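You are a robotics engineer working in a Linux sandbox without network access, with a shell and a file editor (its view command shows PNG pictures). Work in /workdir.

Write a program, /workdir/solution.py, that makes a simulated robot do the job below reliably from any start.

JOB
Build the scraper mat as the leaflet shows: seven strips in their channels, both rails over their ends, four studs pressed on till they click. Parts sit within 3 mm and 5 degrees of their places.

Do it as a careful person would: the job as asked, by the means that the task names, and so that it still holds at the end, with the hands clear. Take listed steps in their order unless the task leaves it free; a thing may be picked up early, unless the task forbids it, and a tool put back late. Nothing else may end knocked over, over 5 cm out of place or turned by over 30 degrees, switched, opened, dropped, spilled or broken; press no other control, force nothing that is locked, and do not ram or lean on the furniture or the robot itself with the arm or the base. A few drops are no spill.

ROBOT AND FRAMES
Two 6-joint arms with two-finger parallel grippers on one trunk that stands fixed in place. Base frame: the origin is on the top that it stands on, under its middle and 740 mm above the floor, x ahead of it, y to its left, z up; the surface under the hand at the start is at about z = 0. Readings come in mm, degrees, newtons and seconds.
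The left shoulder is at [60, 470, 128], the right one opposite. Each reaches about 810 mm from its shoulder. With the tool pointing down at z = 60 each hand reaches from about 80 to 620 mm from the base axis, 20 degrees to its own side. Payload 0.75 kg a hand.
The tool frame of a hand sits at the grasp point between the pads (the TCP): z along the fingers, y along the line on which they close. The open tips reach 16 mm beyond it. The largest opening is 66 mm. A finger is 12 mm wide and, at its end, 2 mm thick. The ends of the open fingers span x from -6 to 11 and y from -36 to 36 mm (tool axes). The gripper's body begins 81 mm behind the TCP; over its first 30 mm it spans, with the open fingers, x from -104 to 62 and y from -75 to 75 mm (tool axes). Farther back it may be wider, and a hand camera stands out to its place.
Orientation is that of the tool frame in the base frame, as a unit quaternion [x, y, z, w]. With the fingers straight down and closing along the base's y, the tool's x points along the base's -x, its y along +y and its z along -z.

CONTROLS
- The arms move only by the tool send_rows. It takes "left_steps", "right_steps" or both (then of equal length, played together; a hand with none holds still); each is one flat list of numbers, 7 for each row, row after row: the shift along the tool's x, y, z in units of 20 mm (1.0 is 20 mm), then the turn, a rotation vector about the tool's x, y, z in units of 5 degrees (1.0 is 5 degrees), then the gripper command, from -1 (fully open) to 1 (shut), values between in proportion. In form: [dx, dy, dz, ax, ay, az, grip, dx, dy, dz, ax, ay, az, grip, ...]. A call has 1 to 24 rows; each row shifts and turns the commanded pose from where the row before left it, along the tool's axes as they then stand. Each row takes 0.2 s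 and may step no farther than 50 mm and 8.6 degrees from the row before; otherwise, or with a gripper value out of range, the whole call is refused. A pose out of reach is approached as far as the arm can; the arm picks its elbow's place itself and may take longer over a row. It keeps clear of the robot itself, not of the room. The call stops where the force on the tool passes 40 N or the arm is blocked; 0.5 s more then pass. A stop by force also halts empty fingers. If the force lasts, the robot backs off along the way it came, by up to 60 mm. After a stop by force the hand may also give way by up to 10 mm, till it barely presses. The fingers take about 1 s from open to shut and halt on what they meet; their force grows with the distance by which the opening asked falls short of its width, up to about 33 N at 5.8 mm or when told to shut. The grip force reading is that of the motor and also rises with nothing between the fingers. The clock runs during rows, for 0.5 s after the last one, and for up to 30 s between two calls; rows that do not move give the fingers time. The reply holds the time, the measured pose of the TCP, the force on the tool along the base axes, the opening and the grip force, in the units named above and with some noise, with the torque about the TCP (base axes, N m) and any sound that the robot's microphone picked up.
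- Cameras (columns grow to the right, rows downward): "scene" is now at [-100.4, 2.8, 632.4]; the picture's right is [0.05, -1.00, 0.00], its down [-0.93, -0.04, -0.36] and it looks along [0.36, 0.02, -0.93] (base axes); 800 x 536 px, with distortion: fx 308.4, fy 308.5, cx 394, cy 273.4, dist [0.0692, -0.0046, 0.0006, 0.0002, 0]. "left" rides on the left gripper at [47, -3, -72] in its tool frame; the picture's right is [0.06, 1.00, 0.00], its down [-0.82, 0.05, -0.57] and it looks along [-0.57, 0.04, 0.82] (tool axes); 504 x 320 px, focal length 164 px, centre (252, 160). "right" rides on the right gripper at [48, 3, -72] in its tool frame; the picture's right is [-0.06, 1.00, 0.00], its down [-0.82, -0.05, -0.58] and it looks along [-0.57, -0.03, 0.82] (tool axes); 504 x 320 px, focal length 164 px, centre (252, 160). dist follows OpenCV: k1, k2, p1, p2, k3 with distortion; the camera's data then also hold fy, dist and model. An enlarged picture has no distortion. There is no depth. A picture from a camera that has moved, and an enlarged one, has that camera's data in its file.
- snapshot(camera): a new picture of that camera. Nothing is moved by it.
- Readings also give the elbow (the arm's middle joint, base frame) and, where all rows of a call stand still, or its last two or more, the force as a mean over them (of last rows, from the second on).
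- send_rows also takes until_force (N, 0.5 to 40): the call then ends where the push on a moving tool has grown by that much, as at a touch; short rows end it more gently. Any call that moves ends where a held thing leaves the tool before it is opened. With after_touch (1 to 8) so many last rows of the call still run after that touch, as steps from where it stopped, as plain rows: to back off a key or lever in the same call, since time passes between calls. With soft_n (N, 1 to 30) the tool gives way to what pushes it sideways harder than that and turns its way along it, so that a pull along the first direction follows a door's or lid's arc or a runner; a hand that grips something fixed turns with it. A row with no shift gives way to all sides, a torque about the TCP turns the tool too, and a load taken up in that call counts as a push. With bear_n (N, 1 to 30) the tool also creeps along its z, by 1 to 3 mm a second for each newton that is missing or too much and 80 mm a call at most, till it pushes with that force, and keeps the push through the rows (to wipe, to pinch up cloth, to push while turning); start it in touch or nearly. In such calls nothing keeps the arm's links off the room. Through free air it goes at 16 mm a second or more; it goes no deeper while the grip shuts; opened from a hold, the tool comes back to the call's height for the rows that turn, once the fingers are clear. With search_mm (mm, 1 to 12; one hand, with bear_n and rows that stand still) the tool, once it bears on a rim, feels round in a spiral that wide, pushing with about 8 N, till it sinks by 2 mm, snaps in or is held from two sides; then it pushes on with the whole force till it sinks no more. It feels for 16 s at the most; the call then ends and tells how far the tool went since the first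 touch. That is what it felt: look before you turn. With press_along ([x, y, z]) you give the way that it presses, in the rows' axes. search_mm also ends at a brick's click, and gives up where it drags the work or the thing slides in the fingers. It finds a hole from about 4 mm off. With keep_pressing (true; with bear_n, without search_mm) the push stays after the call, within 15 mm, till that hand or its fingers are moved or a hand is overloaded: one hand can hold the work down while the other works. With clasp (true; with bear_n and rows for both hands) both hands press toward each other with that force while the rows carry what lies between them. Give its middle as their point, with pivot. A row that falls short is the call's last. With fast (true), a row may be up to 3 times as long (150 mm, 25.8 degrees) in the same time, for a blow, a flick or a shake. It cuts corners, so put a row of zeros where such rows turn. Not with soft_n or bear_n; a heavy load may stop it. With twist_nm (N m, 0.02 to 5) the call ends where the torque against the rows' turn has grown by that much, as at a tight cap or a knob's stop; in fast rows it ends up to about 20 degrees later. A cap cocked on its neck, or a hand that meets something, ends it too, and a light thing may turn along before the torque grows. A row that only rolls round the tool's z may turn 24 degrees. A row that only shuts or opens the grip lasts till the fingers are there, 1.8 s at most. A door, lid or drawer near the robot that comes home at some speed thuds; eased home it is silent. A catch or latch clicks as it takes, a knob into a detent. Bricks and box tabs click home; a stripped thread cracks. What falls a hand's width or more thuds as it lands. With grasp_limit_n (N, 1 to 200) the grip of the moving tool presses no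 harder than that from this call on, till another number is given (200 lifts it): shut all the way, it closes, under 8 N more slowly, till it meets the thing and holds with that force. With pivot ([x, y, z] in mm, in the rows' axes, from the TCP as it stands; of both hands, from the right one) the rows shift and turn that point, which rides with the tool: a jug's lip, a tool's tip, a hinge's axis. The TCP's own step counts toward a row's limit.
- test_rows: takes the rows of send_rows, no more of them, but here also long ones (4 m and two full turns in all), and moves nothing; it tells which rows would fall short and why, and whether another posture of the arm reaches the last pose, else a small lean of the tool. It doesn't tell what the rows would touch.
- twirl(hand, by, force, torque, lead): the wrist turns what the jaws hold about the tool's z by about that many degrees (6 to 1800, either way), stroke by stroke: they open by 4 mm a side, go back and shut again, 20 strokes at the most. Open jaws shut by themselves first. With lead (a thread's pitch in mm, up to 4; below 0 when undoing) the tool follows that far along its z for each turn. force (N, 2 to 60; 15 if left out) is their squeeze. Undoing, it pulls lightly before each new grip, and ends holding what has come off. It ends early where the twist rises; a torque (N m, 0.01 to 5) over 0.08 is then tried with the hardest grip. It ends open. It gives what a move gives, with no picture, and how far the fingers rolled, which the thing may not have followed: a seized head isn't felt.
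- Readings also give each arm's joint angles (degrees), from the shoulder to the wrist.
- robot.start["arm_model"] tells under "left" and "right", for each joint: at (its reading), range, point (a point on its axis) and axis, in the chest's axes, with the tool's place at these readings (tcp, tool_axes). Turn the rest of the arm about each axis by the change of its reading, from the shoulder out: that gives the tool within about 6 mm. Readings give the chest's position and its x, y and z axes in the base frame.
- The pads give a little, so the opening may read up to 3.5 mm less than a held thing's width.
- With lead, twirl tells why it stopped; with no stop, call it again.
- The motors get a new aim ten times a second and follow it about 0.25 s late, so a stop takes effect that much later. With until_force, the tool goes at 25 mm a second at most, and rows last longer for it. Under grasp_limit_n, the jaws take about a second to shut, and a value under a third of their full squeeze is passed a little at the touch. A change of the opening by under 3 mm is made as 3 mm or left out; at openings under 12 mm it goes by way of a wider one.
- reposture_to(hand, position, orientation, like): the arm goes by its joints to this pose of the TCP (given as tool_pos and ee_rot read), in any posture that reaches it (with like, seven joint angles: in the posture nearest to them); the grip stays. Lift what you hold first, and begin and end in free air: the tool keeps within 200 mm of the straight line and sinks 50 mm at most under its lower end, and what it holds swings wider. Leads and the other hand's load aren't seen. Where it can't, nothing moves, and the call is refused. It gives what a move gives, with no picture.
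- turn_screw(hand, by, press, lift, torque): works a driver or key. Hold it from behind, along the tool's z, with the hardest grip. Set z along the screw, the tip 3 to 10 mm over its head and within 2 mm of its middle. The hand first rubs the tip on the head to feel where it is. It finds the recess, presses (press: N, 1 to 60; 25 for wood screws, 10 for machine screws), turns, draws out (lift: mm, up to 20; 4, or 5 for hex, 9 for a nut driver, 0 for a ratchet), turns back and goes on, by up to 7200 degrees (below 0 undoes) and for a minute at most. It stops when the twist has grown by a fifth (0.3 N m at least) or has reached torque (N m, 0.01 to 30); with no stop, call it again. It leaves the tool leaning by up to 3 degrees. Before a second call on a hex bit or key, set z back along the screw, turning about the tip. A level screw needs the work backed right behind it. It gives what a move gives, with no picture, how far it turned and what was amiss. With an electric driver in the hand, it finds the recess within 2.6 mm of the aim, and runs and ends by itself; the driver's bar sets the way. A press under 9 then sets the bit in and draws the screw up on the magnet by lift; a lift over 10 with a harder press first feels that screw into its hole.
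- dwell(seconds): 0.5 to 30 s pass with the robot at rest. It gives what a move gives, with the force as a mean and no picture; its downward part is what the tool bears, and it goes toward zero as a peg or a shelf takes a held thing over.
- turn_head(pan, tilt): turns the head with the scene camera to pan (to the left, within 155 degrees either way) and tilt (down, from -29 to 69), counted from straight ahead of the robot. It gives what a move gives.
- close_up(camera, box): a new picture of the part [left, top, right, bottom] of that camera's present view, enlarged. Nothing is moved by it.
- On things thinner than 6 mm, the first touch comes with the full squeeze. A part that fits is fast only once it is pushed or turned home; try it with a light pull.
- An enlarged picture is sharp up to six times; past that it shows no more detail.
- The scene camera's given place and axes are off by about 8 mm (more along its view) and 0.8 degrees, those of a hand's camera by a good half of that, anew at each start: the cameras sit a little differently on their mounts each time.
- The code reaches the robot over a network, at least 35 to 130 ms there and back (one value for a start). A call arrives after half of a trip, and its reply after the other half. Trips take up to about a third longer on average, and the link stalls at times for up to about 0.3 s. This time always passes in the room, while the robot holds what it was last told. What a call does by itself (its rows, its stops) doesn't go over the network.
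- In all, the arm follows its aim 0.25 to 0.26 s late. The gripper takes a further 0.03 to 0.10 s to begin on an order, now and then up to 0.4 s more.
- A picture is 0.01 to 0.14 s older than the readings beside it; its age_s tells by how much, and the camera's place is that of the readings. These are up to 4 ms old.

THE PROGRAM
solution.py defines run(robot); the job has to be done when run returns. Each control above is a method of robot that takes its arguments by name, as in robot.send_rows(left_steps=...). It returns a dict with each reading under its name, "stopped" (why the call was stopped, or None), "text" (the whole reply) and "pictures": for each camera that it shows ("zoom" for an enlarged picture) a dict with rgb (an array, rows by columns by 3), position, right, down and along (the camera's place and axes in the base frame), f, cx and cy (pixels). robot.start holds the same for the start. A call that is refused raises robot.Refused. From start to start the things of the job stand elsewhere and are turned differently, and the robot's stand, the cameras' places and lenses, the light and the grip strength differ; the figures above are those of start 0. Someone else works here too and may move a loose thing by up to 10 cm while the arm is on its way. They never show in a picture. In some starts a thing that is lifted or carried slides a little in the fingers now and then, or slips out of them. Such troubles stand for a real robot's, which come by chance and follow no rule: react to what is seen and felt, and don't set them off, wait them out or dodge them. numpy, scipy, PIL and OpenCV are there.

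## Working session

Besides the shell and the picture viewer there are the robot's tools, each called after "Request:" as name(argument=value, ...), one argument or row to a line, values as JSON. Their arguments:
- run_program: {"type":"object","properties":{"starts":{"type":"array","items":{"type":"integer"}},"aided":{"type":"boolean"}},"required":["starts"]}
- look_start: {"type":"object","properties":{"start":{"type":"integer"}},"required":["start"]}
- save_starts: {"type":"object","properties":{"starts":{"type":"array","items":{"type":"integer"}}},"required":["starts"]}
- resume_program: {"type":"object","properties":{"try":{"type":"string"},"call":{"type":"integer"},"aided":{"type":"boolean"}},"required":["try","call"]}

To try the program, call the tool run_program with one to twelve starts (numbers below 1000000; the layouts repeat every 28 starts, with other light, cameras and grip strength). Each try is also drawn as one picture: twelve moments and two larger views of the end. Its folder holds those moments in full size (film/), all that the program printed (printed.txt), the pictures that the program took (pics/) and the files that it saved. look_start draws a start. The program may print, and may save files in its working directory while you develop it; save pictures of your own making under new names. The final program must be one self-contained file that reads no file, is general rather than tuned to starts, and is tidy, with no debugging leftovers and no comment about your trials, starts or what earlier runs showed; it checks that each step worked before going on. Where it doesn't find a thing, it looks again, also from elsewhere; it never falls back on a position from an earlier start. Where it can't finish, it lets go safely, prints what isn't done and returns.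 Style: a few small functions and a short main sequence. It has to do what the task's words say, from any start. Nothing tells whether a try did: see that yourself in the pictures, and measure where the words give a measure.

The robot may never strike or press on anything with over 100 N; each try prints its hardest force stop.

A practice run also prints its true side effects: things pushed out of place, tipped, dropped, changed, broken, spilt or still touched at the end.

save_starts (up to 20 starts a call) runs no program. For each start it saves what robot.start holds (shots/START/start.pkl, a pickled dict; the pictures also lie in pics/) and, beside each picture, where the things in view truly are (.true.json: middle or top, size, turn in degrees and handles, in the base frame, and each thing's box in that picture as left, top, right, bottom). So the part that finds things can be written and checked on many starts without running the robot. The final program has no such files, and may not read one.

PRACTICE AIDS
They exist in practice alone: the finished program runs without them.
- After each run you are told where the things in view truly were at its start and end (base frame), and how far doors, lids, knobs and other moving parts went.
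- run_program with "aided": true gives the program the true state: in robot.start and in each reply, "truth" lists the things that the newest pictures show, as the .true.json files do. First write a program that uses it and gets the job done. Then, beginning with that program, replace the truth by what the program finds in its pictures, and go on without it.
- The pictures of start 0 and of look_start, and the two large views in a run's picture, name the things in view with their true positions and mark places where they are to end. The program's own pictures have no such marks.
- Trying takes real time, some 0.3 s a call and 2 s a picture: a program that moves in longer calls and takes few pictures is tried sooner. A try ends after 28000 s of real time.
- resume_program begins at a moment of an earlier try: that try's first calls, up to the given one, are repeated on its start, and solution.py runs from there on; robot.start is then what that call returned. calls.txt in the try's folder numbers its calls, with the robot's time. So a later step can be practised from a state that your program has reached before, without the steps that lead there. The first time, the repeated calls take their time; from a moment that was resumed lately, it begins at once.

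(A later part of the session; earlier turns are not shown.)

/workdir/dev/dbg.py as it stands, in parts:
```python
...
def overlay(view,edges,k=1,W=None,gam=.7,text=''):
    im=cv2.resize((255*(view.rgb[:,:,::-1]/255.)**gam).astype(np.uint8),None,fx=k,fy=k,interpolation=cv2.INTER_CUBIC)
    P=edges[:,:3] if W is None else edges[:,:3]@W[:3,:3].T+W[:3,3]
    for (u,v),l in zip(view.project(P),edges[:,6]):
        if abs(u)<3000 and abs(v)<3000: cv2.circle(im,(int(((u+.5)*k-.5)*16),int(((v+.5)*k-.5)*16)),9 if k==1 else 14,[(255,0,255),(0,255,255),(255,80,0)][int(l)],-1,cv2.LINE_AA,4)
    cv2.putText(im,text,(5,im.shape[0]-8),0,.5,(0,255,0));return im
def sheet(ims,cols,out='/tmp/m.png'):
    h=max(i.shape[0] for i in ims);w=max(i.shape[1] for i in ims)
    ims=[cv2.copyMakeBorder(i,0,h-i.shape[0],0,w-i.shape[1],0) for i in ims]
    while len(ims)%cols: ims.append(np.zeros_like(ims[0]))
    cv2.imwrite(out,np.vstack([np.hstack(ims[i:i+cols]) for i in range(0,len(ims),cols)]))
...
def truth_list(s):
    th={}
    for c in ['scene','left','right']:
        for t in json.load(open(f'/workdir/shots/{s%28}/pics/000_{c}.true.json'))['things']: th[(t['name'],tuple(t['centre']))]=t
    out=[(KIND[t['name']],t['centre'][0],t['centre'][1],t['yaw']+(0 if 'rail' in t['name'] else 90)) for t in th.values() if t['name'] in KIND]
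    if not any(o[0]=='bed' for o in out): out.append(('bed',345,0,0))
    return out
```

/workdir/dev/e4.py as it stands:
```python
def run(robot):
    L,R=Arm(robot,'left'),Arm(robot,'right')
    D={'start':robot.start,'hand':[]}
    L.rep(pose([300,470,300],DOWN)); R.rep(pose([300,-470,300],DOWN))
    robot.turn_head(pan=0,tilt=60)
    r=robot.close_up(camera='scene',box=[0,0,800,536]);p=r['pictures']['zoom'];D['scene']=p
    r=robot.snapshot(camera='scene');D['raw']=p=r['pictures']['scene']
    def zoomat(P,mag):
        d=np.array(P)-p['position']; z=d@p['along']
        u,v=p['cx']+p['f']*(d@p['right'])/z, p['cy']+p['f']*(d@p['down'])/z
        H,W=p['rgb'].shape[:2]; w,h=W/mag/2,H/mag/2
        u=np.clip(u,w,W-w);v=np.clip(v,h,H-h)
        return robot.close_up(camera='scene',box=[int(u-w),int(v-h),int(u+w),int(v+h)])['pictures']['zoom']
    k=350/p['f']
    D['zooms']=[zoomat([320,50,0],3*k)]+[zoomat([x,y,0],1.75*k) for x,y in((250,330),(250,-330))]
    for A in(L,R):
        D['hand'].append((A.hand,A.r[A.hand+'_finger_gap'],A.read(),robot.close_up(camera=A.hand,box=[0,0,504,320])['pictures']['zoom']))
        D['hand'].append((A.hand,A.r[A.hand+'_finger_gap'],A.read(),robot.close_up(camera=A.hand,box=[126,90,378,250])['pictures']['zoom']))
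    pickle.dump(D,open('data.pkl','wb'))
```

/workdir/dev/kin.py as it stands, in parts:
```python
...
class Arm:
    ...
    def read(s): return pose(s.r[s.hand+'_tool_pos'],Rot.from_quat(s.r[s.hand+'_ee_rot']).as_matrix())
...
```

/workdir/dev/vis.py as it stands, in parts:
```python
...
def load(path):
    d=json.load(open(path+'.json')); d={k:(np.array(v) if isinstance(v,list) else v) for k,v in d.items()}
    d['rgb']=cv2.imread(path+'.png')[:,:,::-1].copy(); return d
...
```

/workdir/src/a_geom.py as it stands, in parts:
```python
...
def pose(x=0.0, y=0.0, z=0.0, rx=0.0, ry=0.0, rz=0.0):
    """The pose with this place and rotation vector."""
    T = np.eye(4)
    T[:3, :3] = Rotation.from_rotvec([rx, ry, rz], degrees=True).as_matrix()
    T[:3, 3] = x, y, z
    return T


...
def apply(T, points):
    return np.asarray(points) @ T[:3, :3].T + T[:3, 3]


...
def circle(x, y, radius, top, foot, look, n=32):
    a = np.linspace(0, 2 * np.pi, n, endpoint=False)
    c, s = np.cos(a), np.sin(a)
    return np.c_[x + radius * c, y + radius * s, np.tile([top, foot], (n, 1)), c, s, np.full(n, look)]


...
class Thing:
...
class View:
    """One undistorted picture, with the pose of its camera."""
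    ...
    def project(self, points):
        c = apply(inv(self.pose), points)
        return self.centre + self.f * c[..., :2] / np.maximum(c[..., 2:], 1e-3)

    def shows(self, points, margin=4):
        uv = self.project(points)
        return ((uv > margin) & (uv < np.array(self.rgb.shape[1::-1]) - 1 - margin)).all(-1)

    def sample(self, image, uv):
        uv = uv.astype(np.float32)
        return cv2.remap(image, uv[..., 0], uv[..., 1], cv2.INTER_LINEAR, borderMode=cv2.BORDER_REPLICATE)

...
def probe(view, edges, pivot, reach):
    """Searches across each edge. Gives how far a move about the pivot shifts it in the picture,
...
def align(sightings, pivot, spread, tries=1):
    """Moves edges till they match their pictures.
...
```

View /tmp/m.png

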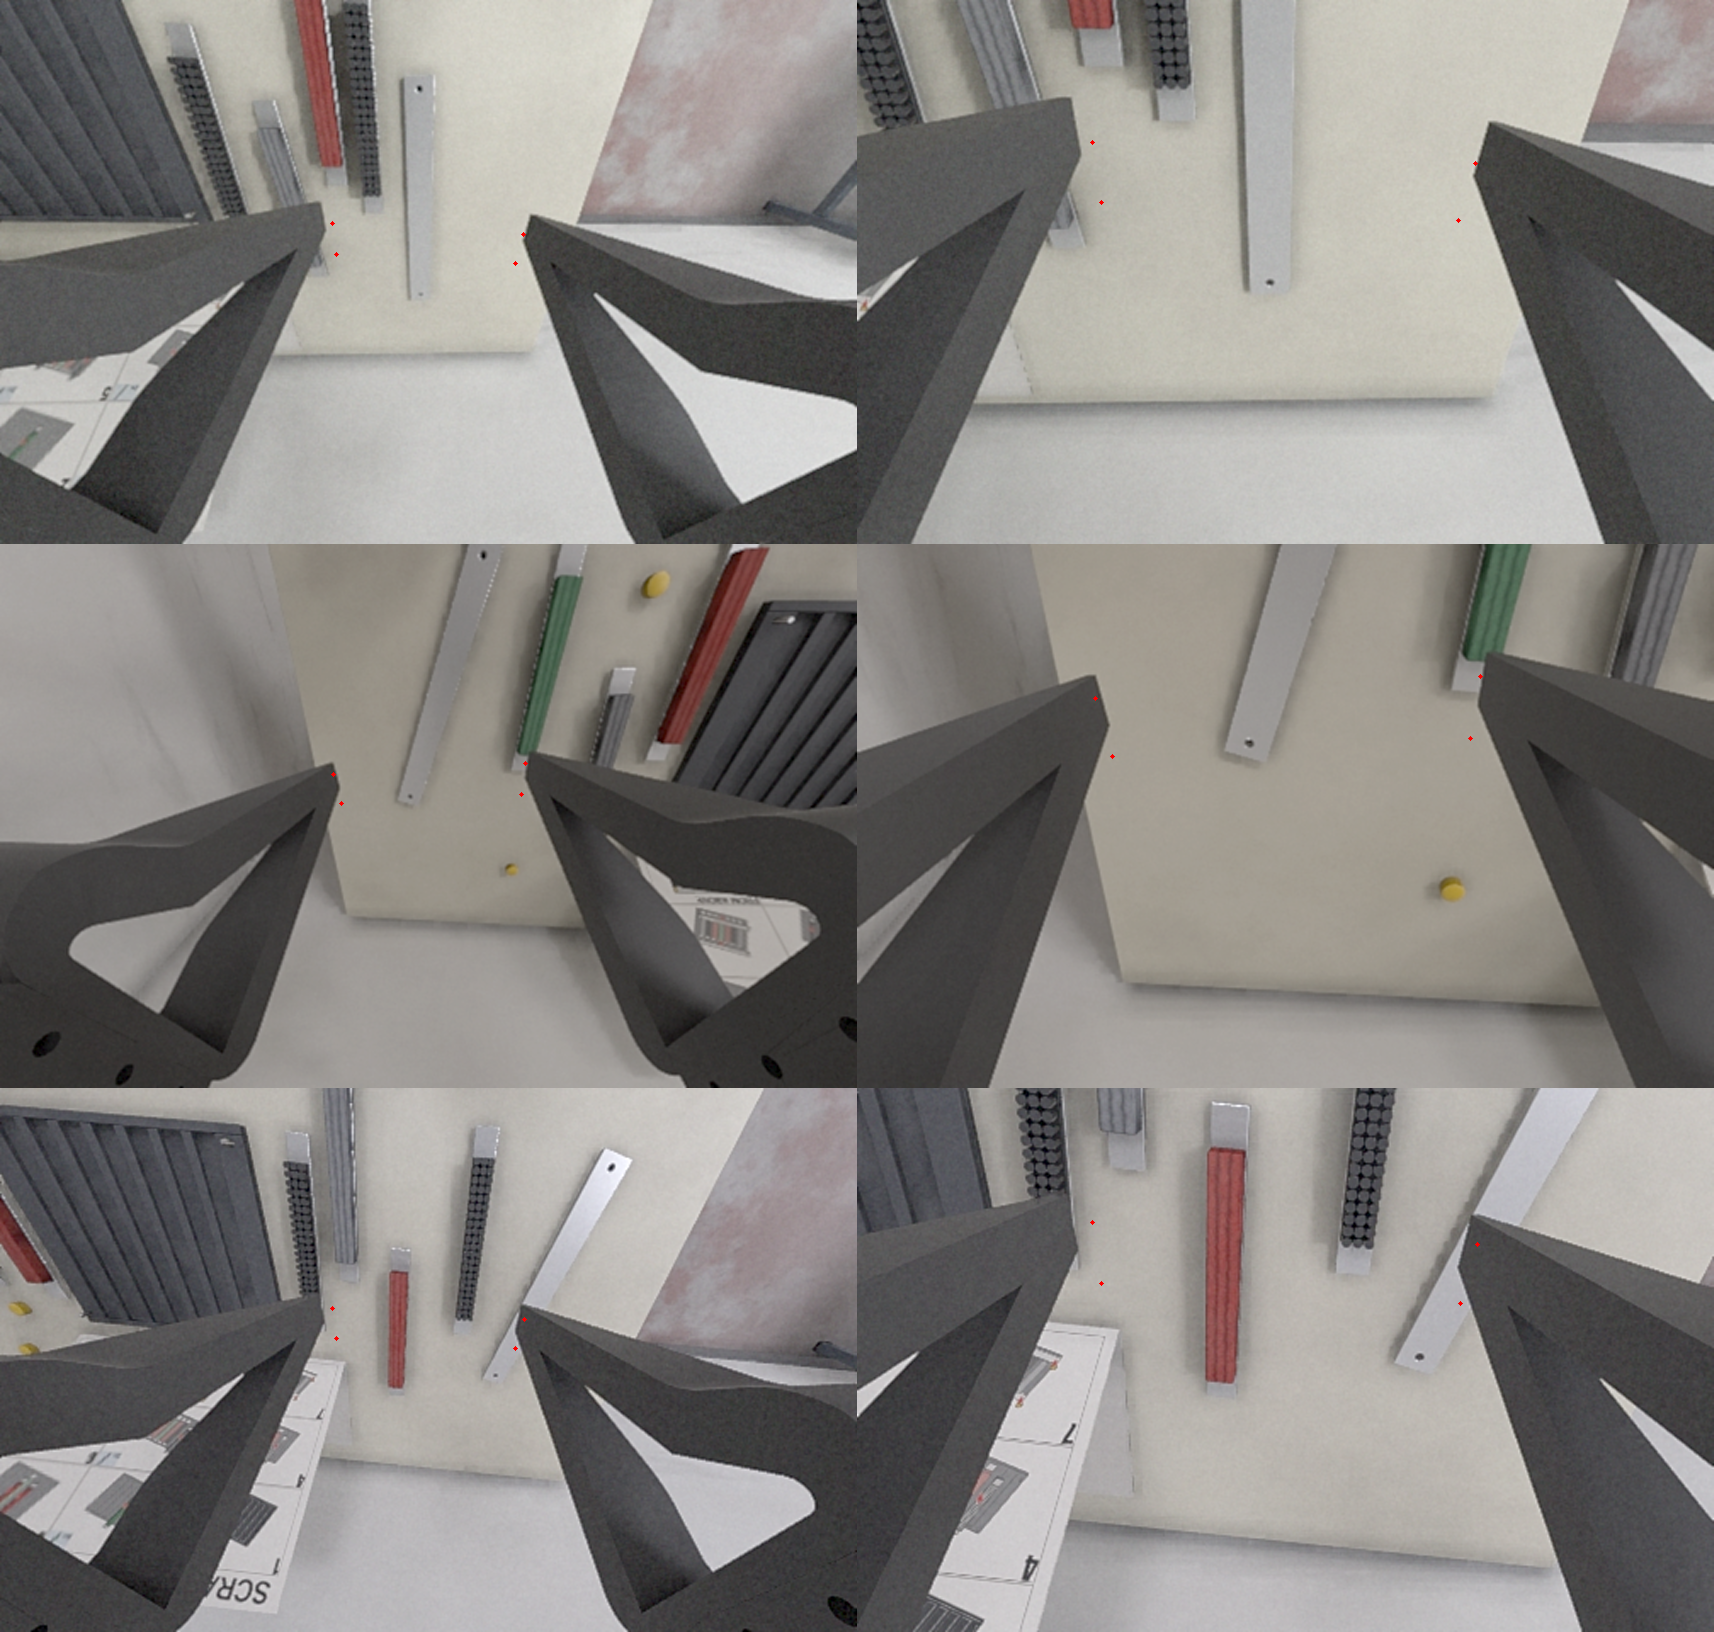

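```bash
cd /workdir && python3 - <<'EOF'
s=open('dev/e4.py').read()
s=s.replace("""    pickle.dump""","""    for g in (-.4,.1,.6,1):
        r=robot.send_rows(left_steps=[0,0,0,0,0,0,g]*3,right_steps=[0,0,0,0,0,0,g]*3)
        for A in(L,R):
            A.r=r
            D['hand'].append((A.hand,A.r[A.hand+'_finger_gap'],A.read(),robot.close_up(camera=A.hand,box=[126,90,378,250])['pictures']['zoom']))
            print(g,A.r[A.hand+'_finger_gap'],A.r[A.hand+'_gripper_force'])
    pickle.dump""")
open('dev/e5.py','w').write(s)
EOF
cat dev/kin.py dev/e5.py > solution.py
```

```text
(no output)
```

Request:
run_program(
  starts=[12,14,16,23],
)

```text
start 12: the program ran to its end; ended at 10 s after 24 calls; force stops 0; side effects: none; picture: runs/010_start12/film.png
truly, at the start (base frame, mm): grey felt strip middle [322.0, -166.0, 11.0], turned -92.0 degrees; black brush strip middle [336.0, 291.0, 11.0], turned -91.0 degrees; red felt strip middle [316.0, 406.0, 11.0], turned 92.0 degrees; green felt strip middle [340.0, -210.0, 11.0], turned -90.0 degrees; red felt strip middle [336.0, -101.0, 11.0], turned -96.0 degrees; black brush strip middle [432.0, 463.0, 11.0], turned -84.0 degrees; grey felt strip middle [359.0, 340.0, 11.0], turned -90.0 degrees; locking rail middle [378.0, 550.0, 4.0], turned -6.0 degrees; locking rail middle [179.0, -274.0, 4.0], turned -173.0 degrees; yellow press stud middle [301.0, -355.0, 6.0], turned -105.0 degrees; yellow press stud middle [380.0, -294.0, 6.0], turned 69.0 degrees; yellow press stud middle [318.0, -419.0, 6.0], turned -74.0 degrees; yellow press stud middle [228.0, -428.0, 6.0], turned -104.0 degrees
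truly, at the end (base frame, mm): grey felt strip middle [322.0, -166.0, 11.0], turned -92.0 degrees; black brush strip middle [336.0, 291.0, 11.0], turned -91.0 degrees; red felt strip middle [316.0, 406.0, 11.0], turned 92.0 degrees; green felt strip middle [340.0, -210.0, 11.0], turned -90.0 degrees; red felt strip middle [336.0, -101.0, 11.0], turned -96.0 degrees; black brush strip middle [432.0, 463.0, 11.0], turned -84.0 degrees; grey felt strip middle [359.0, 340.0, 11.0], turned -90.0 degrees; locking rail middle [378.0, 550.0, 4.0], turned -6.0 degrees; locking rail middle [179.0, -274.0, 4.0], turned -173.0 degrees; yellow press stud middle [301.0, -355.0, 6.0], turned -105.0 degrees; yellow press stud middle [380.0, -294.0, 6.0], turned 69.0 degrees; yellow press stud middle [318.0, -419.0, 6.0], turned -74.0 degrees; yellow press stud middle [228.0, -428.0, 6.0], turned -104.0 degrees
-0.4 45.9 0.0
-0.4 45.9 0.0
0.1 30.0 0.0
0.1 30.0 0.0
0.6 12.9 0.1
0.6 12.9 0.0
1 0.0 25.9
1 0.0 25.9

start 14: the program ran to its end; ended at 12 s after 24 calls; force stops 0; side effects: none; picture: runs/010_start14/film.png
truly, at the start (base frame, mm): grey felt strip middle [340.0, -155.0, 11.0], turned -90.0 degrees; black brush strip middle [296.0, 307.0, 11.0], turned -98.0 degrees; red felt strip middle [412.0, 512.0, 11.0], turned 89.0 degrees; green felt strip middle [172.0, -157.0, 11.0], turned -6.0 degrees; red felt strip middle [500.0, -66.0, 11.0], turned -179.0 degrees; black brush strip middle [318.0, 468.0, 11.0], turned -88.0 degrees; grey felt strip middle [275.0, 378.0, 11.0], turned -94.0 degrees; locking rail middle [258.0, 575.0, 4.0], turned 177.0 degrees; locking rail middle [360.0, -349.0, 4.0], turned -170.0 degrees; yellow press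 stud middle [419.0, -97.0, 6.0], turned -145.0 degrees; yellow press stud middle [565.0, -212.0, 6.0], turned -8.0 degrees; yellow press stud middle [266.0, -95.0, 6.0], turned -179.0 degrees; yellow press stud middle [327.0, -244.0, 6.0], turned -100.0 degrees; rubber mat bed middle [345.0, 100.0, 14.0], turned -90.0 degrees; leaflet middle [626.0, 105.0, 133.0], turned -90.0 degrees
truly, at the end (base frame, mm): grey felt strip middle [340.0, -155.0, 11.0], turned -90.0 degrees; black brush strip middle [296.0, 307.0, 11.0], turned -98.0 degrees; red felt strip middle [412.0, 512.0, 11.0], turned 89.0 degrees; green felt strip middle [172.0, -157.0, 11.0], turned -6.0 degrees; red felt strip middle [500.0, -66.0, 11.0], turned -179.0 degrees; black brush strip middle [318.0, 468.0, 11.0], turned -88.0 degrees; grey felt strip middle [275.0, 378.0, 11.0], turned -94.0 degrees; locking rail middle [258.0, 575.0, 4.0], turned 177.0 degrees; locking rail middle [360.0, -349.0, 4.0], turned -170.0 degrees; yellow press stud middle [419.0, -97.0, 6.0], turned -145.0 degrees; yellow press stud middle [565.0, -212.0, 6.0], turned -8.0 degrees; yellow press stud middle [266.0, -95.0, 6.0], turned -179.0 degrees; yellow press stud middle [327.0, -244.0, 6.0], turned -100.0 degrees
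-0.4 46.0 0.0
-0.4 46.0 0.1
0.1 30.0 0.1
0.1 30.0 0.1
0.6 13.0 0.0
0.6 13.0 0.0
1 0.0 26.1
1 0.0 25.7

start 16: the program ran to its end; ended at 11 s after 24 calls; force stops 0; side effects: none; picture: runs/010_start16/film.png
truly, at the start (base frame, mm): grey felt strip middle [329.0, -162.0, 11.0], turned -97.0 degrees; black brush strip middle [274.0, 287.0, 11.0], turned 87.0 degrees; red felt strip middle [419.0, 414.0, 11.0], turned 85.0 degrees; green felt strip middle [524.0, -263.0, 11.0], turned 102.0 degrees; red felt strip middle [338.0, -87.0, 11.0], turned -91.0 degrees; black brush strip middle [340.0, 465.0, 11.0], turned -90.0 degrees; grey felt strip middle [421.0, 348.0, 11.0], turned -94.0 degrees; locking rail middle [349.0, 554.0, 4.0], turned 169.0 degrees; locking rail middle [147.0, -94.0, 4.0], turned 102.0 degrees; yellow press stud middle [473.0, -145.0, 6.0], turned 80.0 degrees; yellow press stud middle [318.0, -240.0, 6.0], turned -80.0 degrees; yellow press stud middle [558.0, -175.0, 6.0], turned -91.0 degrees; yellow press stud middle [225.0, -309.0, 6.0], turned -40.0 degrees; rubber mat bed middle [345.0, 100.0, 14.0], turned -90.0 degrees; leaflet middle [617.0, 80.0, 133.0], turned -89.0 degrees
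truly, at the end (base frame, mm): grey felt strip middle [329.0, -162.0, 11.0], turned -97.0 degrees; black brush strip middle [274.0, 287.0, 11.0], turned 87.0 degrees; red felt strip middle [419.0, 414.0, 11.0], turned 85.0 degrees; green felt strip middle [524.0, -263.0, 11.0], turned 102.0 degrees; red felt strip middle [338.0, -87.0, 11.0], turned -91.0 degrees; black brush strip middle [340.0, 465.0, 11.0], turned -90.0 degrees; grey felt strip middle [421.0, 348.0, 11.0], turned -94.0 degrees; locking rail middle [349.0, 554.0, 4.0], turned 169.0 degrees; locking rail middle [147.0, -94.0, 4.0], turned 102.0 degrees; yellow press stud middle [473.0, -145.0, 6.0], turned 80.0 degrees; yellow press stud middle [318.0, -240.0, 6.0], turned -80.0 degrees; yellow press stud middle [558.0, -175.0, 6.0], turned -91.0 degrees; yellow press stud middle [225.0, -309.0, 6.0], turned -40.0 degrees
-0.4 46.0 0.1
-0.4 46.0 0.0
0.1 30.0 0.2
0.1 30.0 0.0
0.6 13.0 0.1
0.6 13.0 0.0
1 0.0 25.8
1 0.0 25.6

start 23: the program ran to its end; ended at 13 s after 24 calls; force stops 0; side effects: none; picture: runs/010_start23/film.png
truly, at the start (base frame, mm): grey felt strip middle [340.0, -155.0, 11.0], turned -90.0 degrees; black brush strip middle [237.0, 306.0, 11.0], turned -94.0 degrees; red felt strip middle [328.0, 397.0, 11.0], turned 92.0 degrees; green felt strip middle [609.0, -272.0, 11.0], turned -36.0 degrees; red felt strip middle [382.0, -96.0, 11.0], turned -83.0 degrees; black brush strip middle [408.0, 466.0, 11.0], turned -78.0 degrees; grey felt strip middle [340.0, 355.0, 11.0], turned -90.0 degrees; locking rail middle [409.0, 626.0, 4.0], turned 32.0 degrees; locking rail middle [108.0, -169.0, 4.0], turned -92.0 degrees; yellow press stud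 middle [187.0, -26.0, 6.0], turned 30.0 degrees; yellow press stud middle [361.0, -223.0, 6.0], turned 129.0 degrees; yellow press stud middle [329.0, -381.0, 6.0], turned 159.0 degrees; yellow press stud middle [353.0, -296.0, 6.0], turned 65.0 degrees; rubber mat bed middle [345.0, 100.0, 14.0], turned -90.0 degrees; leaflet middle [602.0, 163.0, 133.0], turned -88.0 degrees
truly, at the end (base frame, mm): grey felt strip middle [340.0, -155.0, 11.0], turned -90.0 degrees; black brush strip middle [237.0, 306.0, 11.0], turned -94.0 degrees; red felt strip middle [328.0, 397.0, 11.0], turned 92.0 degrees; green felt strip middle [609.0, -272.0, 11.0], turned -36.0 degrees; red felt strip middle [382.0, -96.0, 11.0], turned -83.0 degrees; black brush strip middle [408.0, 466.0, 11.0], turned -78.0 degrees; grey felt strip middle [340.0, 355.0, 11.0], turned -90.0 degrees; locking rail middle [409.0, 626.0, 4.0], turned 32.0 degrees; locking rail middle [108.0, -169.0, 4.0], turned -92.0 degrees; yellow press stud middle [187.0, -26.0, 6.0], turned 30.0 degrees; yellow press stud middle [361.0, -223.0, 6.0], turned 129.0 degrees; yellow press stud middle [329.0, -381.0, 6.0], turned 159.0 degrees; yellow press stud middle [353.0, -296.0, 6.0], turned 65.0 degrees
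-0.4 46.0 0.2
-0.4 46.0 0.1
0.1 29.9 0.1
0.1 29.9 0.1
0.6 13.1 0.1
0.6 13.1 0.0
1 0.0 16.8
1 0.0 17.6
```

```bash
cd /workdir && cat > /tmp/v.py <<'EOF'
import sys;sys.path[:0]=['/workdir/dev','/workdir/src']
from dbg import *; from a_geom import *
ims=[]
D=pickle.load(open(f'runs/010_start16/data.pkl','rb'))
for h,g,T,p in D['hand']:
    if h=='right':
        v=View(p)
        im=(255*(v.rgb[:,:,::-1]/255.)**.6).astype(np.uint8).copy()
        for P in [(x,y,16) for x in(-6,6) for y in (-g/2,g/2)]:
            u,w=v.project(apply(T,P));cv2.circle(im,(int((u+.5)),int((w+.5))),1,(0,0,255),-1)
        ims.append(im)
sheet(ims,3)
EOF
python3 /tmp/v.py
```

```text
(no output)
```

View /tmp/m.png

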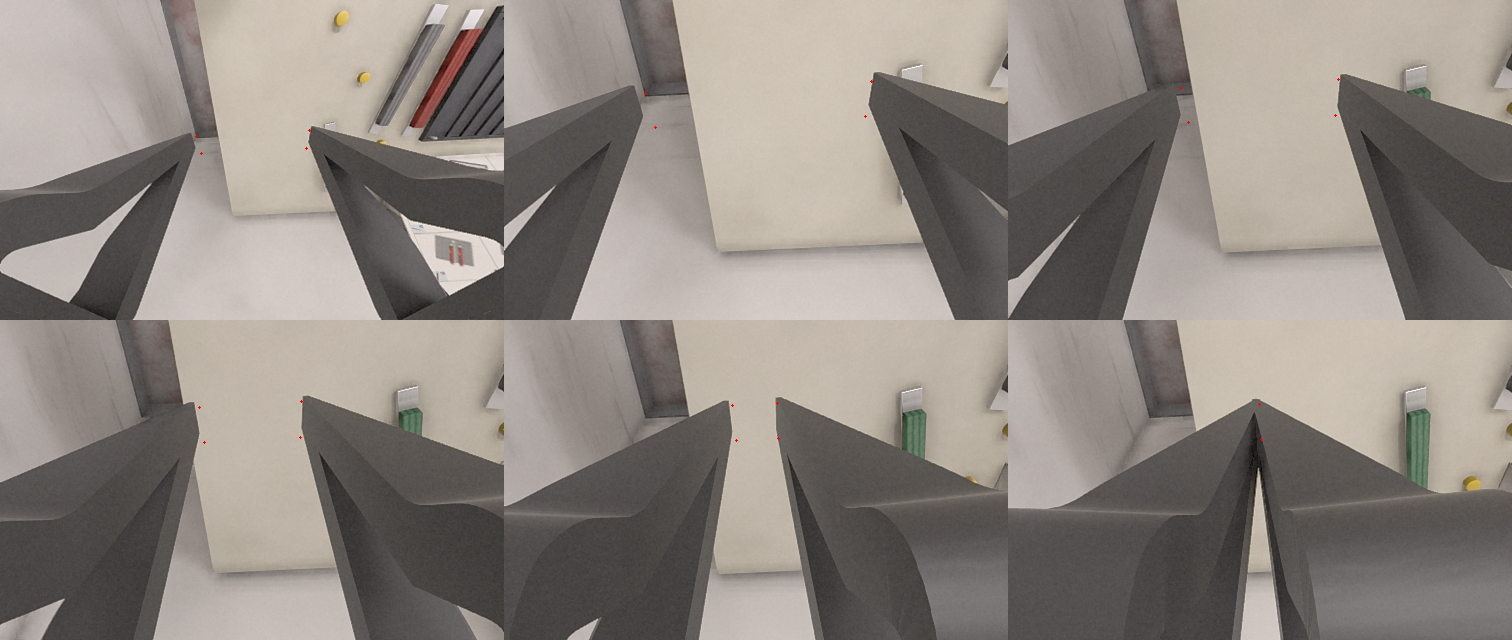

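```bash
cd /workdir && cat > dev/t4.py <<'EOF'
import sys;sys.path[:0]=['/workdir/dev','/workdir/src']
from dbg import *; from a_geom import *
from scipy.optimize import least_squares
sets=[]
for f in sorted(glob.glob('runs/009_*/data.pkl')+glob.glob('runs/010_*/data.pkl')):
    D=pickle.load(open(f,'rb'))
    for hand in('left','right'):
        vs=[(g,View(p),inv(T)@View(p).given) for h,g,T,p in D['hand'] if h==hand and p['f']>200 and g>5]
        sets.append((f,hand,vs[0][2],[(g,v) for g,v,_ in vs]))
S=[s for s in sets if '010_start16' in s[0] and s[1]=='right'][0];M=S[2];v=S[3][0][1]
def plane(a,b,dy):
    r=[M[:3,:3]@np.r_[(np.array(p)-v.centre)/v.f,1] for p in(a,b)];n=np.cross(*r);return n,n@(M[:3,3]-[0,dy,0])
pix={-1:[((0,132),(130,86),(26,185),(224,81)),((130,86),(139,117),(224,81),(227,110)),((139,117),(63,319),(227,110),(196,319))],
 1:[((503,111),(371,72),(491,170),(274,78)),((371,72),(365,104),(274,78),(273,107)),((365,104),(454,319),(273,107),(311,319))]}
FIX=[(2,(-10,14)),(0,(6,-1)),(2,(13,-22))]
L=np.zeros((2,3,2,3))
for i,s in enumerate((-1,1)):
    for j,(a,b,c,d) in enumerate(pix[s]):
        n1,d1=plane(a,b,s*33);n2,d2=plane(c,d,s*6.5)
        for k in(0,1): L[i,j,k]=np.linalg.solve([n1,n2,np.eye(3)[FIX[j][0]]],[d1,d2,FIX[j][1][k]])
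L[:,1,:,1]=[[-.5,-.5],[.5,.5]];L[:,1,:,2]=15
print(L.reshape(6,6))
def edges(L,g):
    R=[]
    for i,s in enumerate((-1,1)):
        for j,n in enumerate((14,6,14)):
            a,b=L[i,j]+[0,s*g/2,0];d=(b-a)/norm(b-a)
            R.append(np.c_[np.linspace(a,b,n),np.tile(s*d,(n,1)),np.zeros(n)])
    return np.vstack(R)
mounts=[s[2].copy() for s in sets]
free=np.ones((2,3,2,3),bool)
for j in range(3): free[:,j,:,FIX[j][0]]=False
SIG=np.array([4,4,4,.4,.4,.4])
for it in range(6):
    obs=[];Q=[]
    for n,s in enumerate(sets):
        for g,v in s[3]: v.pose=mounts[n]
        if it<3:
            W,q,F=align([(v,edges(L,g)[v.shows(edges(L,g)[:,:3])]) for g,v in s[3]],pose(0,0,16),SIG,100);mounts[n]=inv(W)@mounts[n];Q.append(q)
        for g,v in s[3]:
            v.pose=mounts[n];E=edges(L,g);_,near=probe(v,E,np.eye(4),8);d=near[:,16]
            uv=v.project(E[:,:3]);al=v.project(E[:,:3]+.01*E[:,3:6])-uv;al/=norm(al,axis=1,keepdims=True);out=al[:,::-1]*[-1,1]
            ok=v.shows(E[:,:3])&(abs(d)<7);obs.append((n,g,v,ok,uv+d[:,None]*out,out))
    def un(p):
        L2=L.copy();L2[free]=p[:free.sum()];return L2,[s[2]@pose(*m) for s,m in zip(sets,p[free.sum():].reshape(-1,6))]
    def res(p):
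        L2,Ms=un(p);R=[];Es={}
        for n,g,v,ok,uv,out in obs:
            v.pose=Ms[n]
            if g not in Es: Es[g]=edges(L2,g)[:,:3]
            r=((v.project(Es[g])-uv)*out).sum(1)[ok];R.append(r/np.sqrt(1+(r/.7)**2))
        return np.r_[np.concatenate(R),(p[free.sum():].reshape(-1,6)/SIG).ravel()]
    p=least_squares(res,np.r_[L[free],np.ravel([six(inv(s[2])@m) for s,m in zip(sets,mounts)])],max_nfev=6).x
    L,mounts=un(p);r=res(p);print(it,np.round(Q,2),r[:-6*len(sets)].std())
print(L.reshape(6,6));E=p[free.sum():].reshape(-1,6);print(E.std(0),abs(E).max(0))
for hand in('left','right'):
    print(hand,np.array([six(m) for s,m in zip(sets,mounts) if s[1]==hand]).mean(0),np.array([six(m) for s,m in zip(sets,mounts) if s[1]==hand]).std(0),np.array([six(s[2]) for s in sets if s[1]==hand]).std(0))
ims=[]
for n in(0,5,11,26,31):
    for g,v in sets[n][3][:3]: v.pose=mounts[n];ims.append(overlay(v,edges(L,g)))
sheet(ims,3)
EOF
time python3 dev/t4.py
```

```text
[[ 15.3   -9.1  -10.    10.    -0.02  14.  ]
 [  6.    -0.5   15.    -1.    -0.5   15.  ]
 [ -0.58  -1.66  13.   -10.44  -4.46 -22.  ]
 [ 12.07  14.37 -10.    10.23  -1.87  14.  ]
 [  6.     0.5   15.    -1.     0.5   15.  ]
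 [  0.6   -0.82  13.   -10.74   1.86 -22.  ]]
0 [0.66 0.56 0.62 0.63 0.63 0.74 0.6  0.74 0.59 0.71 0.66 0.71 0.71 0.75 0.65 0.75 0.79 0.59 0.68 0.65 0.68 0.6  0.63 0.71 0.72 0.69 0.75 0.72 0.75 0.72 0.71 0.68] 0.30138958387141174
1 [0.87 0.75 0.78 0.88 0.66 0.91 0.85 0.96 0.84 0.93 0.9  0.85 0.9  0.9  0.72 0.9  0.85 0.79 0.91 0.9  0.88 0.72 0.85 0.9  0.91 0.9  0.9  0.94 0.89 0.89 0.95 0.9 ] 0.2678792389659364
2 [0.88 0.88 0.91 0.88 0.69 0.91 0.85 0.94 0.79 0.94 0.91 0.85 0.88 0.91 0.71 0.91 0.84 1.   0.91 0.91 0.87 0.87 0.85 0.91 0.91 0.91 0.93 0.96 0.9  0.89 0.95 0.91] 0.25122181767294993
3 [] 0.25167150582775744
4 [] 0.2507759628453248
5 [] 0.2508513647490482
[[ 14.4  -12.6  -10.     9.61  -2.16  14.  ]
 [  6.    -0.74  23.46  -1.    -0.19  20.96]
 [ -1.81  -0.1   13.   -14.39  -3.59 -22.  ]
 [ 14.15  13.4  -10.     9.3    3.07  14.  ]
 [  6.     0.19  15.87  -1.     0.18  15.64]
 [ -1.8    0.47  13.   -14.46   3.94 -22.  ]]
[2.9  2.59 4.33 0.16 0.24 0.2 ] [ 6.27  7.24 10.61  0.56  0.49  0.55]
left [ 48.23  -2.54 -71.26 -28.13 -26.22  83.56] [3.7  2.89 3.67 0.15 0.22 0.21] [0.58 0.64 0.25 0.08 0.14 0.07]
right [ 48.31   2.42 -71.21 -26.65 -28.6   90.35] [4.01 2.59 2.91 0.16 0.28 0.22] [0.35 0.23 0.34 0.16 0.1  0.06]
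real	0m28.128s
user	0m34.936s
sys	0m0.434s
```

```bash
cd /workdir && python3 - <<'EOF'
s=open('dev/t4.py').read()
s=s.replace("print(L.reshape(6,6))\ndef","L[1]=np.array([[14.3,13,-10,9.5,2.6,14],[7,.2,15.8,0,.2,15.8],[-1.8,.3,13,-14.4,3.8,-22]]).reshape(3,2,3);L[0]=L[1]*[1,-1,1]\ndef")
s=s.replace("for j in range(3): free[:,j,:,FIX[j][0]]=False","for j in range(3): free[:,j,:,FIX[j][0]]=False\nfree[0]=False;free[1,1,:,1]=False")
s=s.replace("L2[free]=p[:free.sum()];","L2[free]=p[:free.sum()];L2[0]=L2[1]*[1,-1,1];")
open('dev/t4.py','w').write(s)
EOF
time python3 dev/t4.py
```

```text
0 [0.97 0.96 1.   0.99 0.93 1.   0.94 1.   0.85 1.   1.   0.93 0.93 1.   0.93 0.96 0.91 1.   1.   0.72 0.96 0.96 0.96 1.   0.94 0.96 0.97 0.99 0.93 0.96 0.99 0.93] 0.20083470006025764
1 [0.96 0.96 1.   0.99 0.94 1.   0.93 1.   0.84 0.99 0.98 0.93 0.95 1.   0.91 0.94 0.9  1.   1.   0.99 0.96 0.96 0.96 1.   0.94 0.96 0.97 1.   0.93 0.96 0.99 0.93] 0.19758144708353959
2 [0.97 0.97 1.   0.99 0.94 1.   0.94 1.   0.85 0.99 0.99 0.93 0.94 1.   0.93 0.96 0.91 1.   1.   1.   0.96 0.96 0.96 1.   0.94 0.96 0.97 1.   0.93 0.96 0.99 0.93] 0.19683746960194923
3 [] 0.19720305105821306
4 [] 0.1971437520762354
5 [] 0.1971270634032145
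[[ 14.22 -13.02 -10.     9.4   -2.61  14.  ]
 [  7.    -0.2   16.68   0.    -0.2   16.77]
 [ -2.07  -0.32  13.   -14.7   -3.81 -22.  ]
 [ 14.22  13.02 -10.     9.4    2.61  14.  ]
 [  7.     0.2   16.68   0.     0.2   16.77]
 [ -2.07   0.32  13.   -14.7    3.81 -22.  ]]
[2.85 2.52 4.53 0.17 0.24 0.24] [ 6.47  7.17 11.04  0.57  0.49  0.55]
left [ 48.37  -2.97 -71.51 -28.14 -26.21  83.5 ] [3.95 2.76 3.72 0.21 0.21 0.25] [0.58 0.64 0.25 0.08 0.14 0.07]
right [ 48.16   2.12 -70.96 -26.66 -28.56  90.25] [4.01 2.6  2.92 0.17 0.27 0.22] [0.35 0.23 0.34 0.16 0.1  0.06]
real	0m24.752s
user	0m30.959s
sys	0m0.353s
```

View /tmp/m.png

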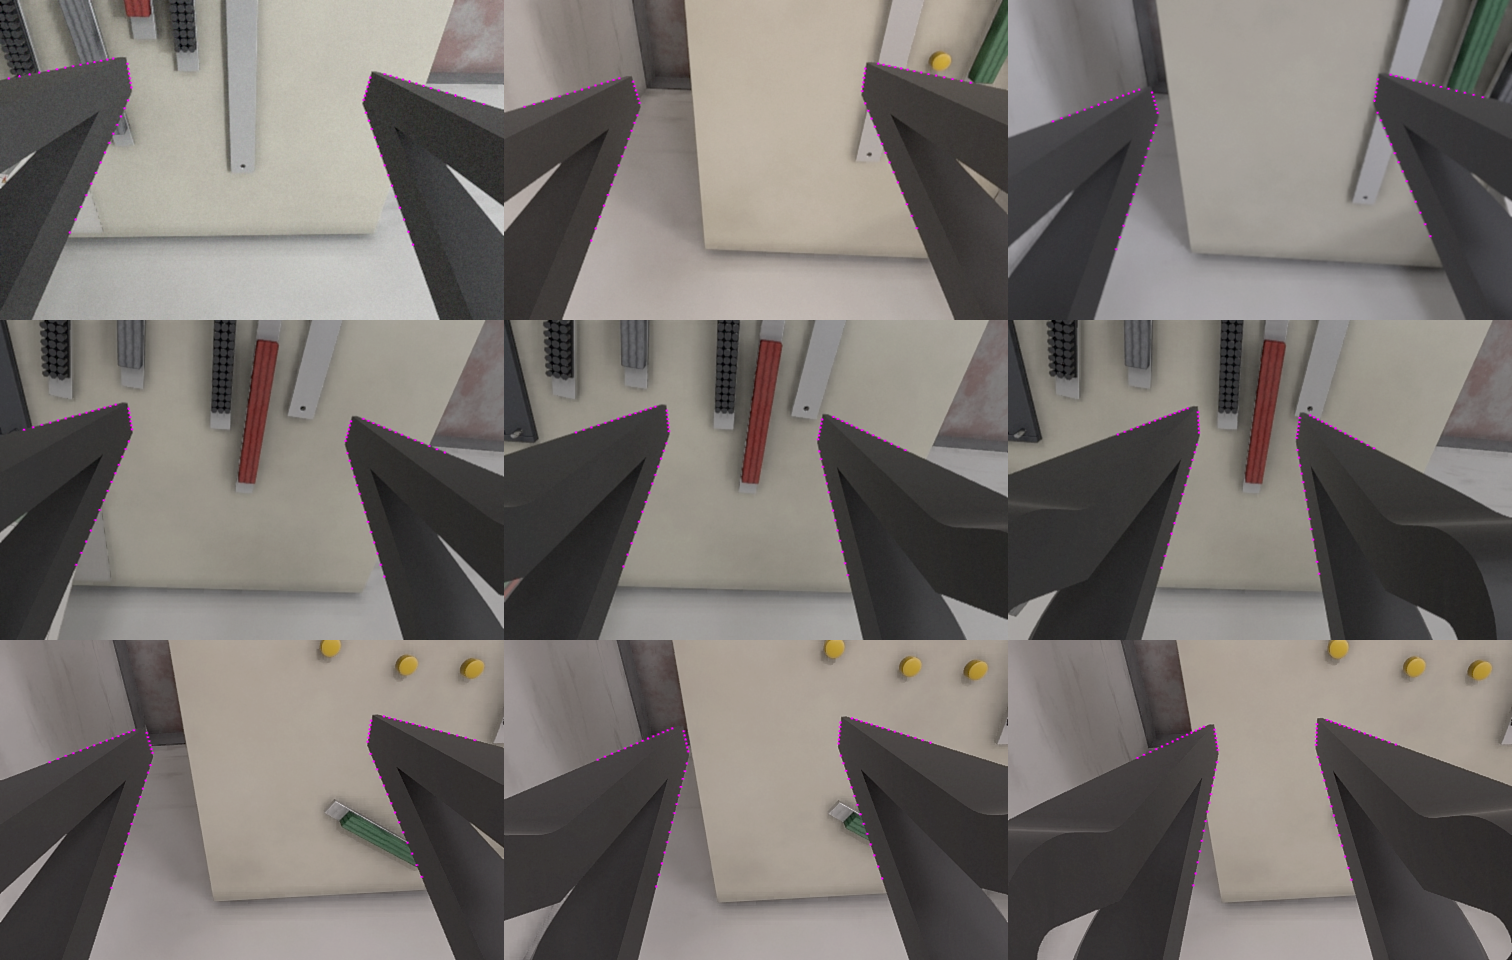

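```bash
cd /workdir
cat > dev/t5.py <<'EOF'
import sys;sys.path[:0]=['/workdir/dev','/workdir/src']
from dbg import *; from a_geom import *
import collections
ST=collections.defaultdict(list);ims=[]
for f in sorted(glob.glob('runs/009_*/data.pkl')+glob.glob('runs/010_*/data.pkl')):
    s=int(f.split('start')[1].split('/')[0]);D=pickle.load(open(f,'rb'))
    tl=truth_list(s)
    if s==12: tl[-1]=('bed',345,100,0)
    things=[Thing(k,pose(x,y,0,0,0,a)) for k,x,y,a in tl];bed=[t for t in things if t.kind=='bed'][0]
    z=View(D['zooms'][0]);W,q,F=align([(z,z.edges([bed],things))],bed.pose,np.array([8,8,8,.6,.6,.6]),100)
    v=View(D['scene'],inv(W)@z.given)
    L=np.log(v.rgb+8)
    g=np.stack(np.meshgrid(np.arange(80,600,10),np.arange(-600,600,10),[0]),-1)[:,:,0]
    tab=np.median(v.sample(L,v.project(g)).reshape(-1,3),0)
    def ft(P):
        c=v.sample(L,v.project(P)[None])[0]-tab;return np.median(np.c_[c.mean(1),c[:,0]-c[:,1],c[:,2]-c[:,:2].mean(1)],0)
    for t in things:
        a,b,h={'bed':(100,100,12),'rail':(120,8,8),'stud':(4,4,12)}.get(t.kind,(80,6,22))
        ST[t.kind].append(ft(apply(t.pose,[(x,y,h) for x in np.linspace(-a,a,15) for y in np.linspace(-b,b,4)])))
        if h==22: ST['tab'].append(ft(apply(t.pose,[(x,y,6) for x in (-110,-105,105,110) for y in (-6,0,6)])))
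    ST['tablecol'].append(np.exp(tab)-8)
    if s in(0,3,5,8,14,23):
        g=np.stack(np.meshgrid(np.arange(720,-80,-2.),np.arange(800,-800,-2.),[10],indexing='ij'),-1)[:,:,0]
        c=v.sample(L,v.project(g))-tab
        ims.append(np.clip(np.dstack([128+500*(c[...,2]-c[...,:2].mean(2)),180+90*c.mean(2),128+200*(c[...,0]-c[...,1])]),0,255).astype(np.uint8))
for k,a in ST.items(): a=np.array(a);print(k,a.min(0),np.median(a,0),a.max(0))
sheet(ims,2)
for s in(0,1,4): print([t for t in json.load(open(f'shots/{s}/pics/000_scene.true.json'))['things'] if t['name']=='leaflet'])
EOF
python3 dev/t5.py
```

```text
grey [-0.66 -0.04  0.12] [-0.52 -0.03  0.14] [-0.39 -0.03  0.15]
tab [-0.16 -0.04  0.07] [ 0.02 -0.02  0.1 ] [0.3  0.02 0.12]
brush [-1.37 -0.04  0.1 ] [-1.24 -0.03  0.13] [-1.08 -0.01  0.15]
red [-1.07  0.83 -0.42] [-0.9   0.84 -0.39] [-0.68  0.86 -0.37]
green [-0.87 -0.44 -0.01] [-0.78 -0.43  0.02] [-0.65 -0.42  0.03]
rail [-0.09 -0.03  0.08] [ 0.11 -0.02  0.1 ] [ 0.33 -0.02  0.12]
stud [-0.57  0.16 -1.39] [-0.34  0.18 -1.23] [-0.25  0.2  -1.  ]
bed [-1.21 -0.06  0.17] [-1.18 -0.05  0.18] [-1.1  -0.04  0.19]
tablecol [109.92 108.13  94.51] [123.02 118.02 109.8 ] [161.04 150.51 136.49]
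[{'name': 'leaflet', 'centre': [579.0, 50.0, 133.0], 'size': [420.0, 193.0, 265.0], 'yaw': -90.0, 'tilt': 0, 'foot_top_z': [0.0, 265.0], 'box': [280, -2, 497, 156]}]
[{'name': 'leaflet', 'centre': [606.0, 48.0, 133.0], 'size': [420.0, 193.0, 265.0], 'yaw': -87.0, 'tilt': 0, 'foot_top_z': [0.0, 265.0], 'box': [300, 96, 494, 232]}]
[{'name': 'leaflet', 'centre': [608.0, 215.0, 133.0], 'size': [420.0, 193.0, 265.0], 'yaw': -85.0, 'tilt': 0, 'foot_top_z': [0.0, 265.0], 'box': [225, -3, 450, 149]}]
```

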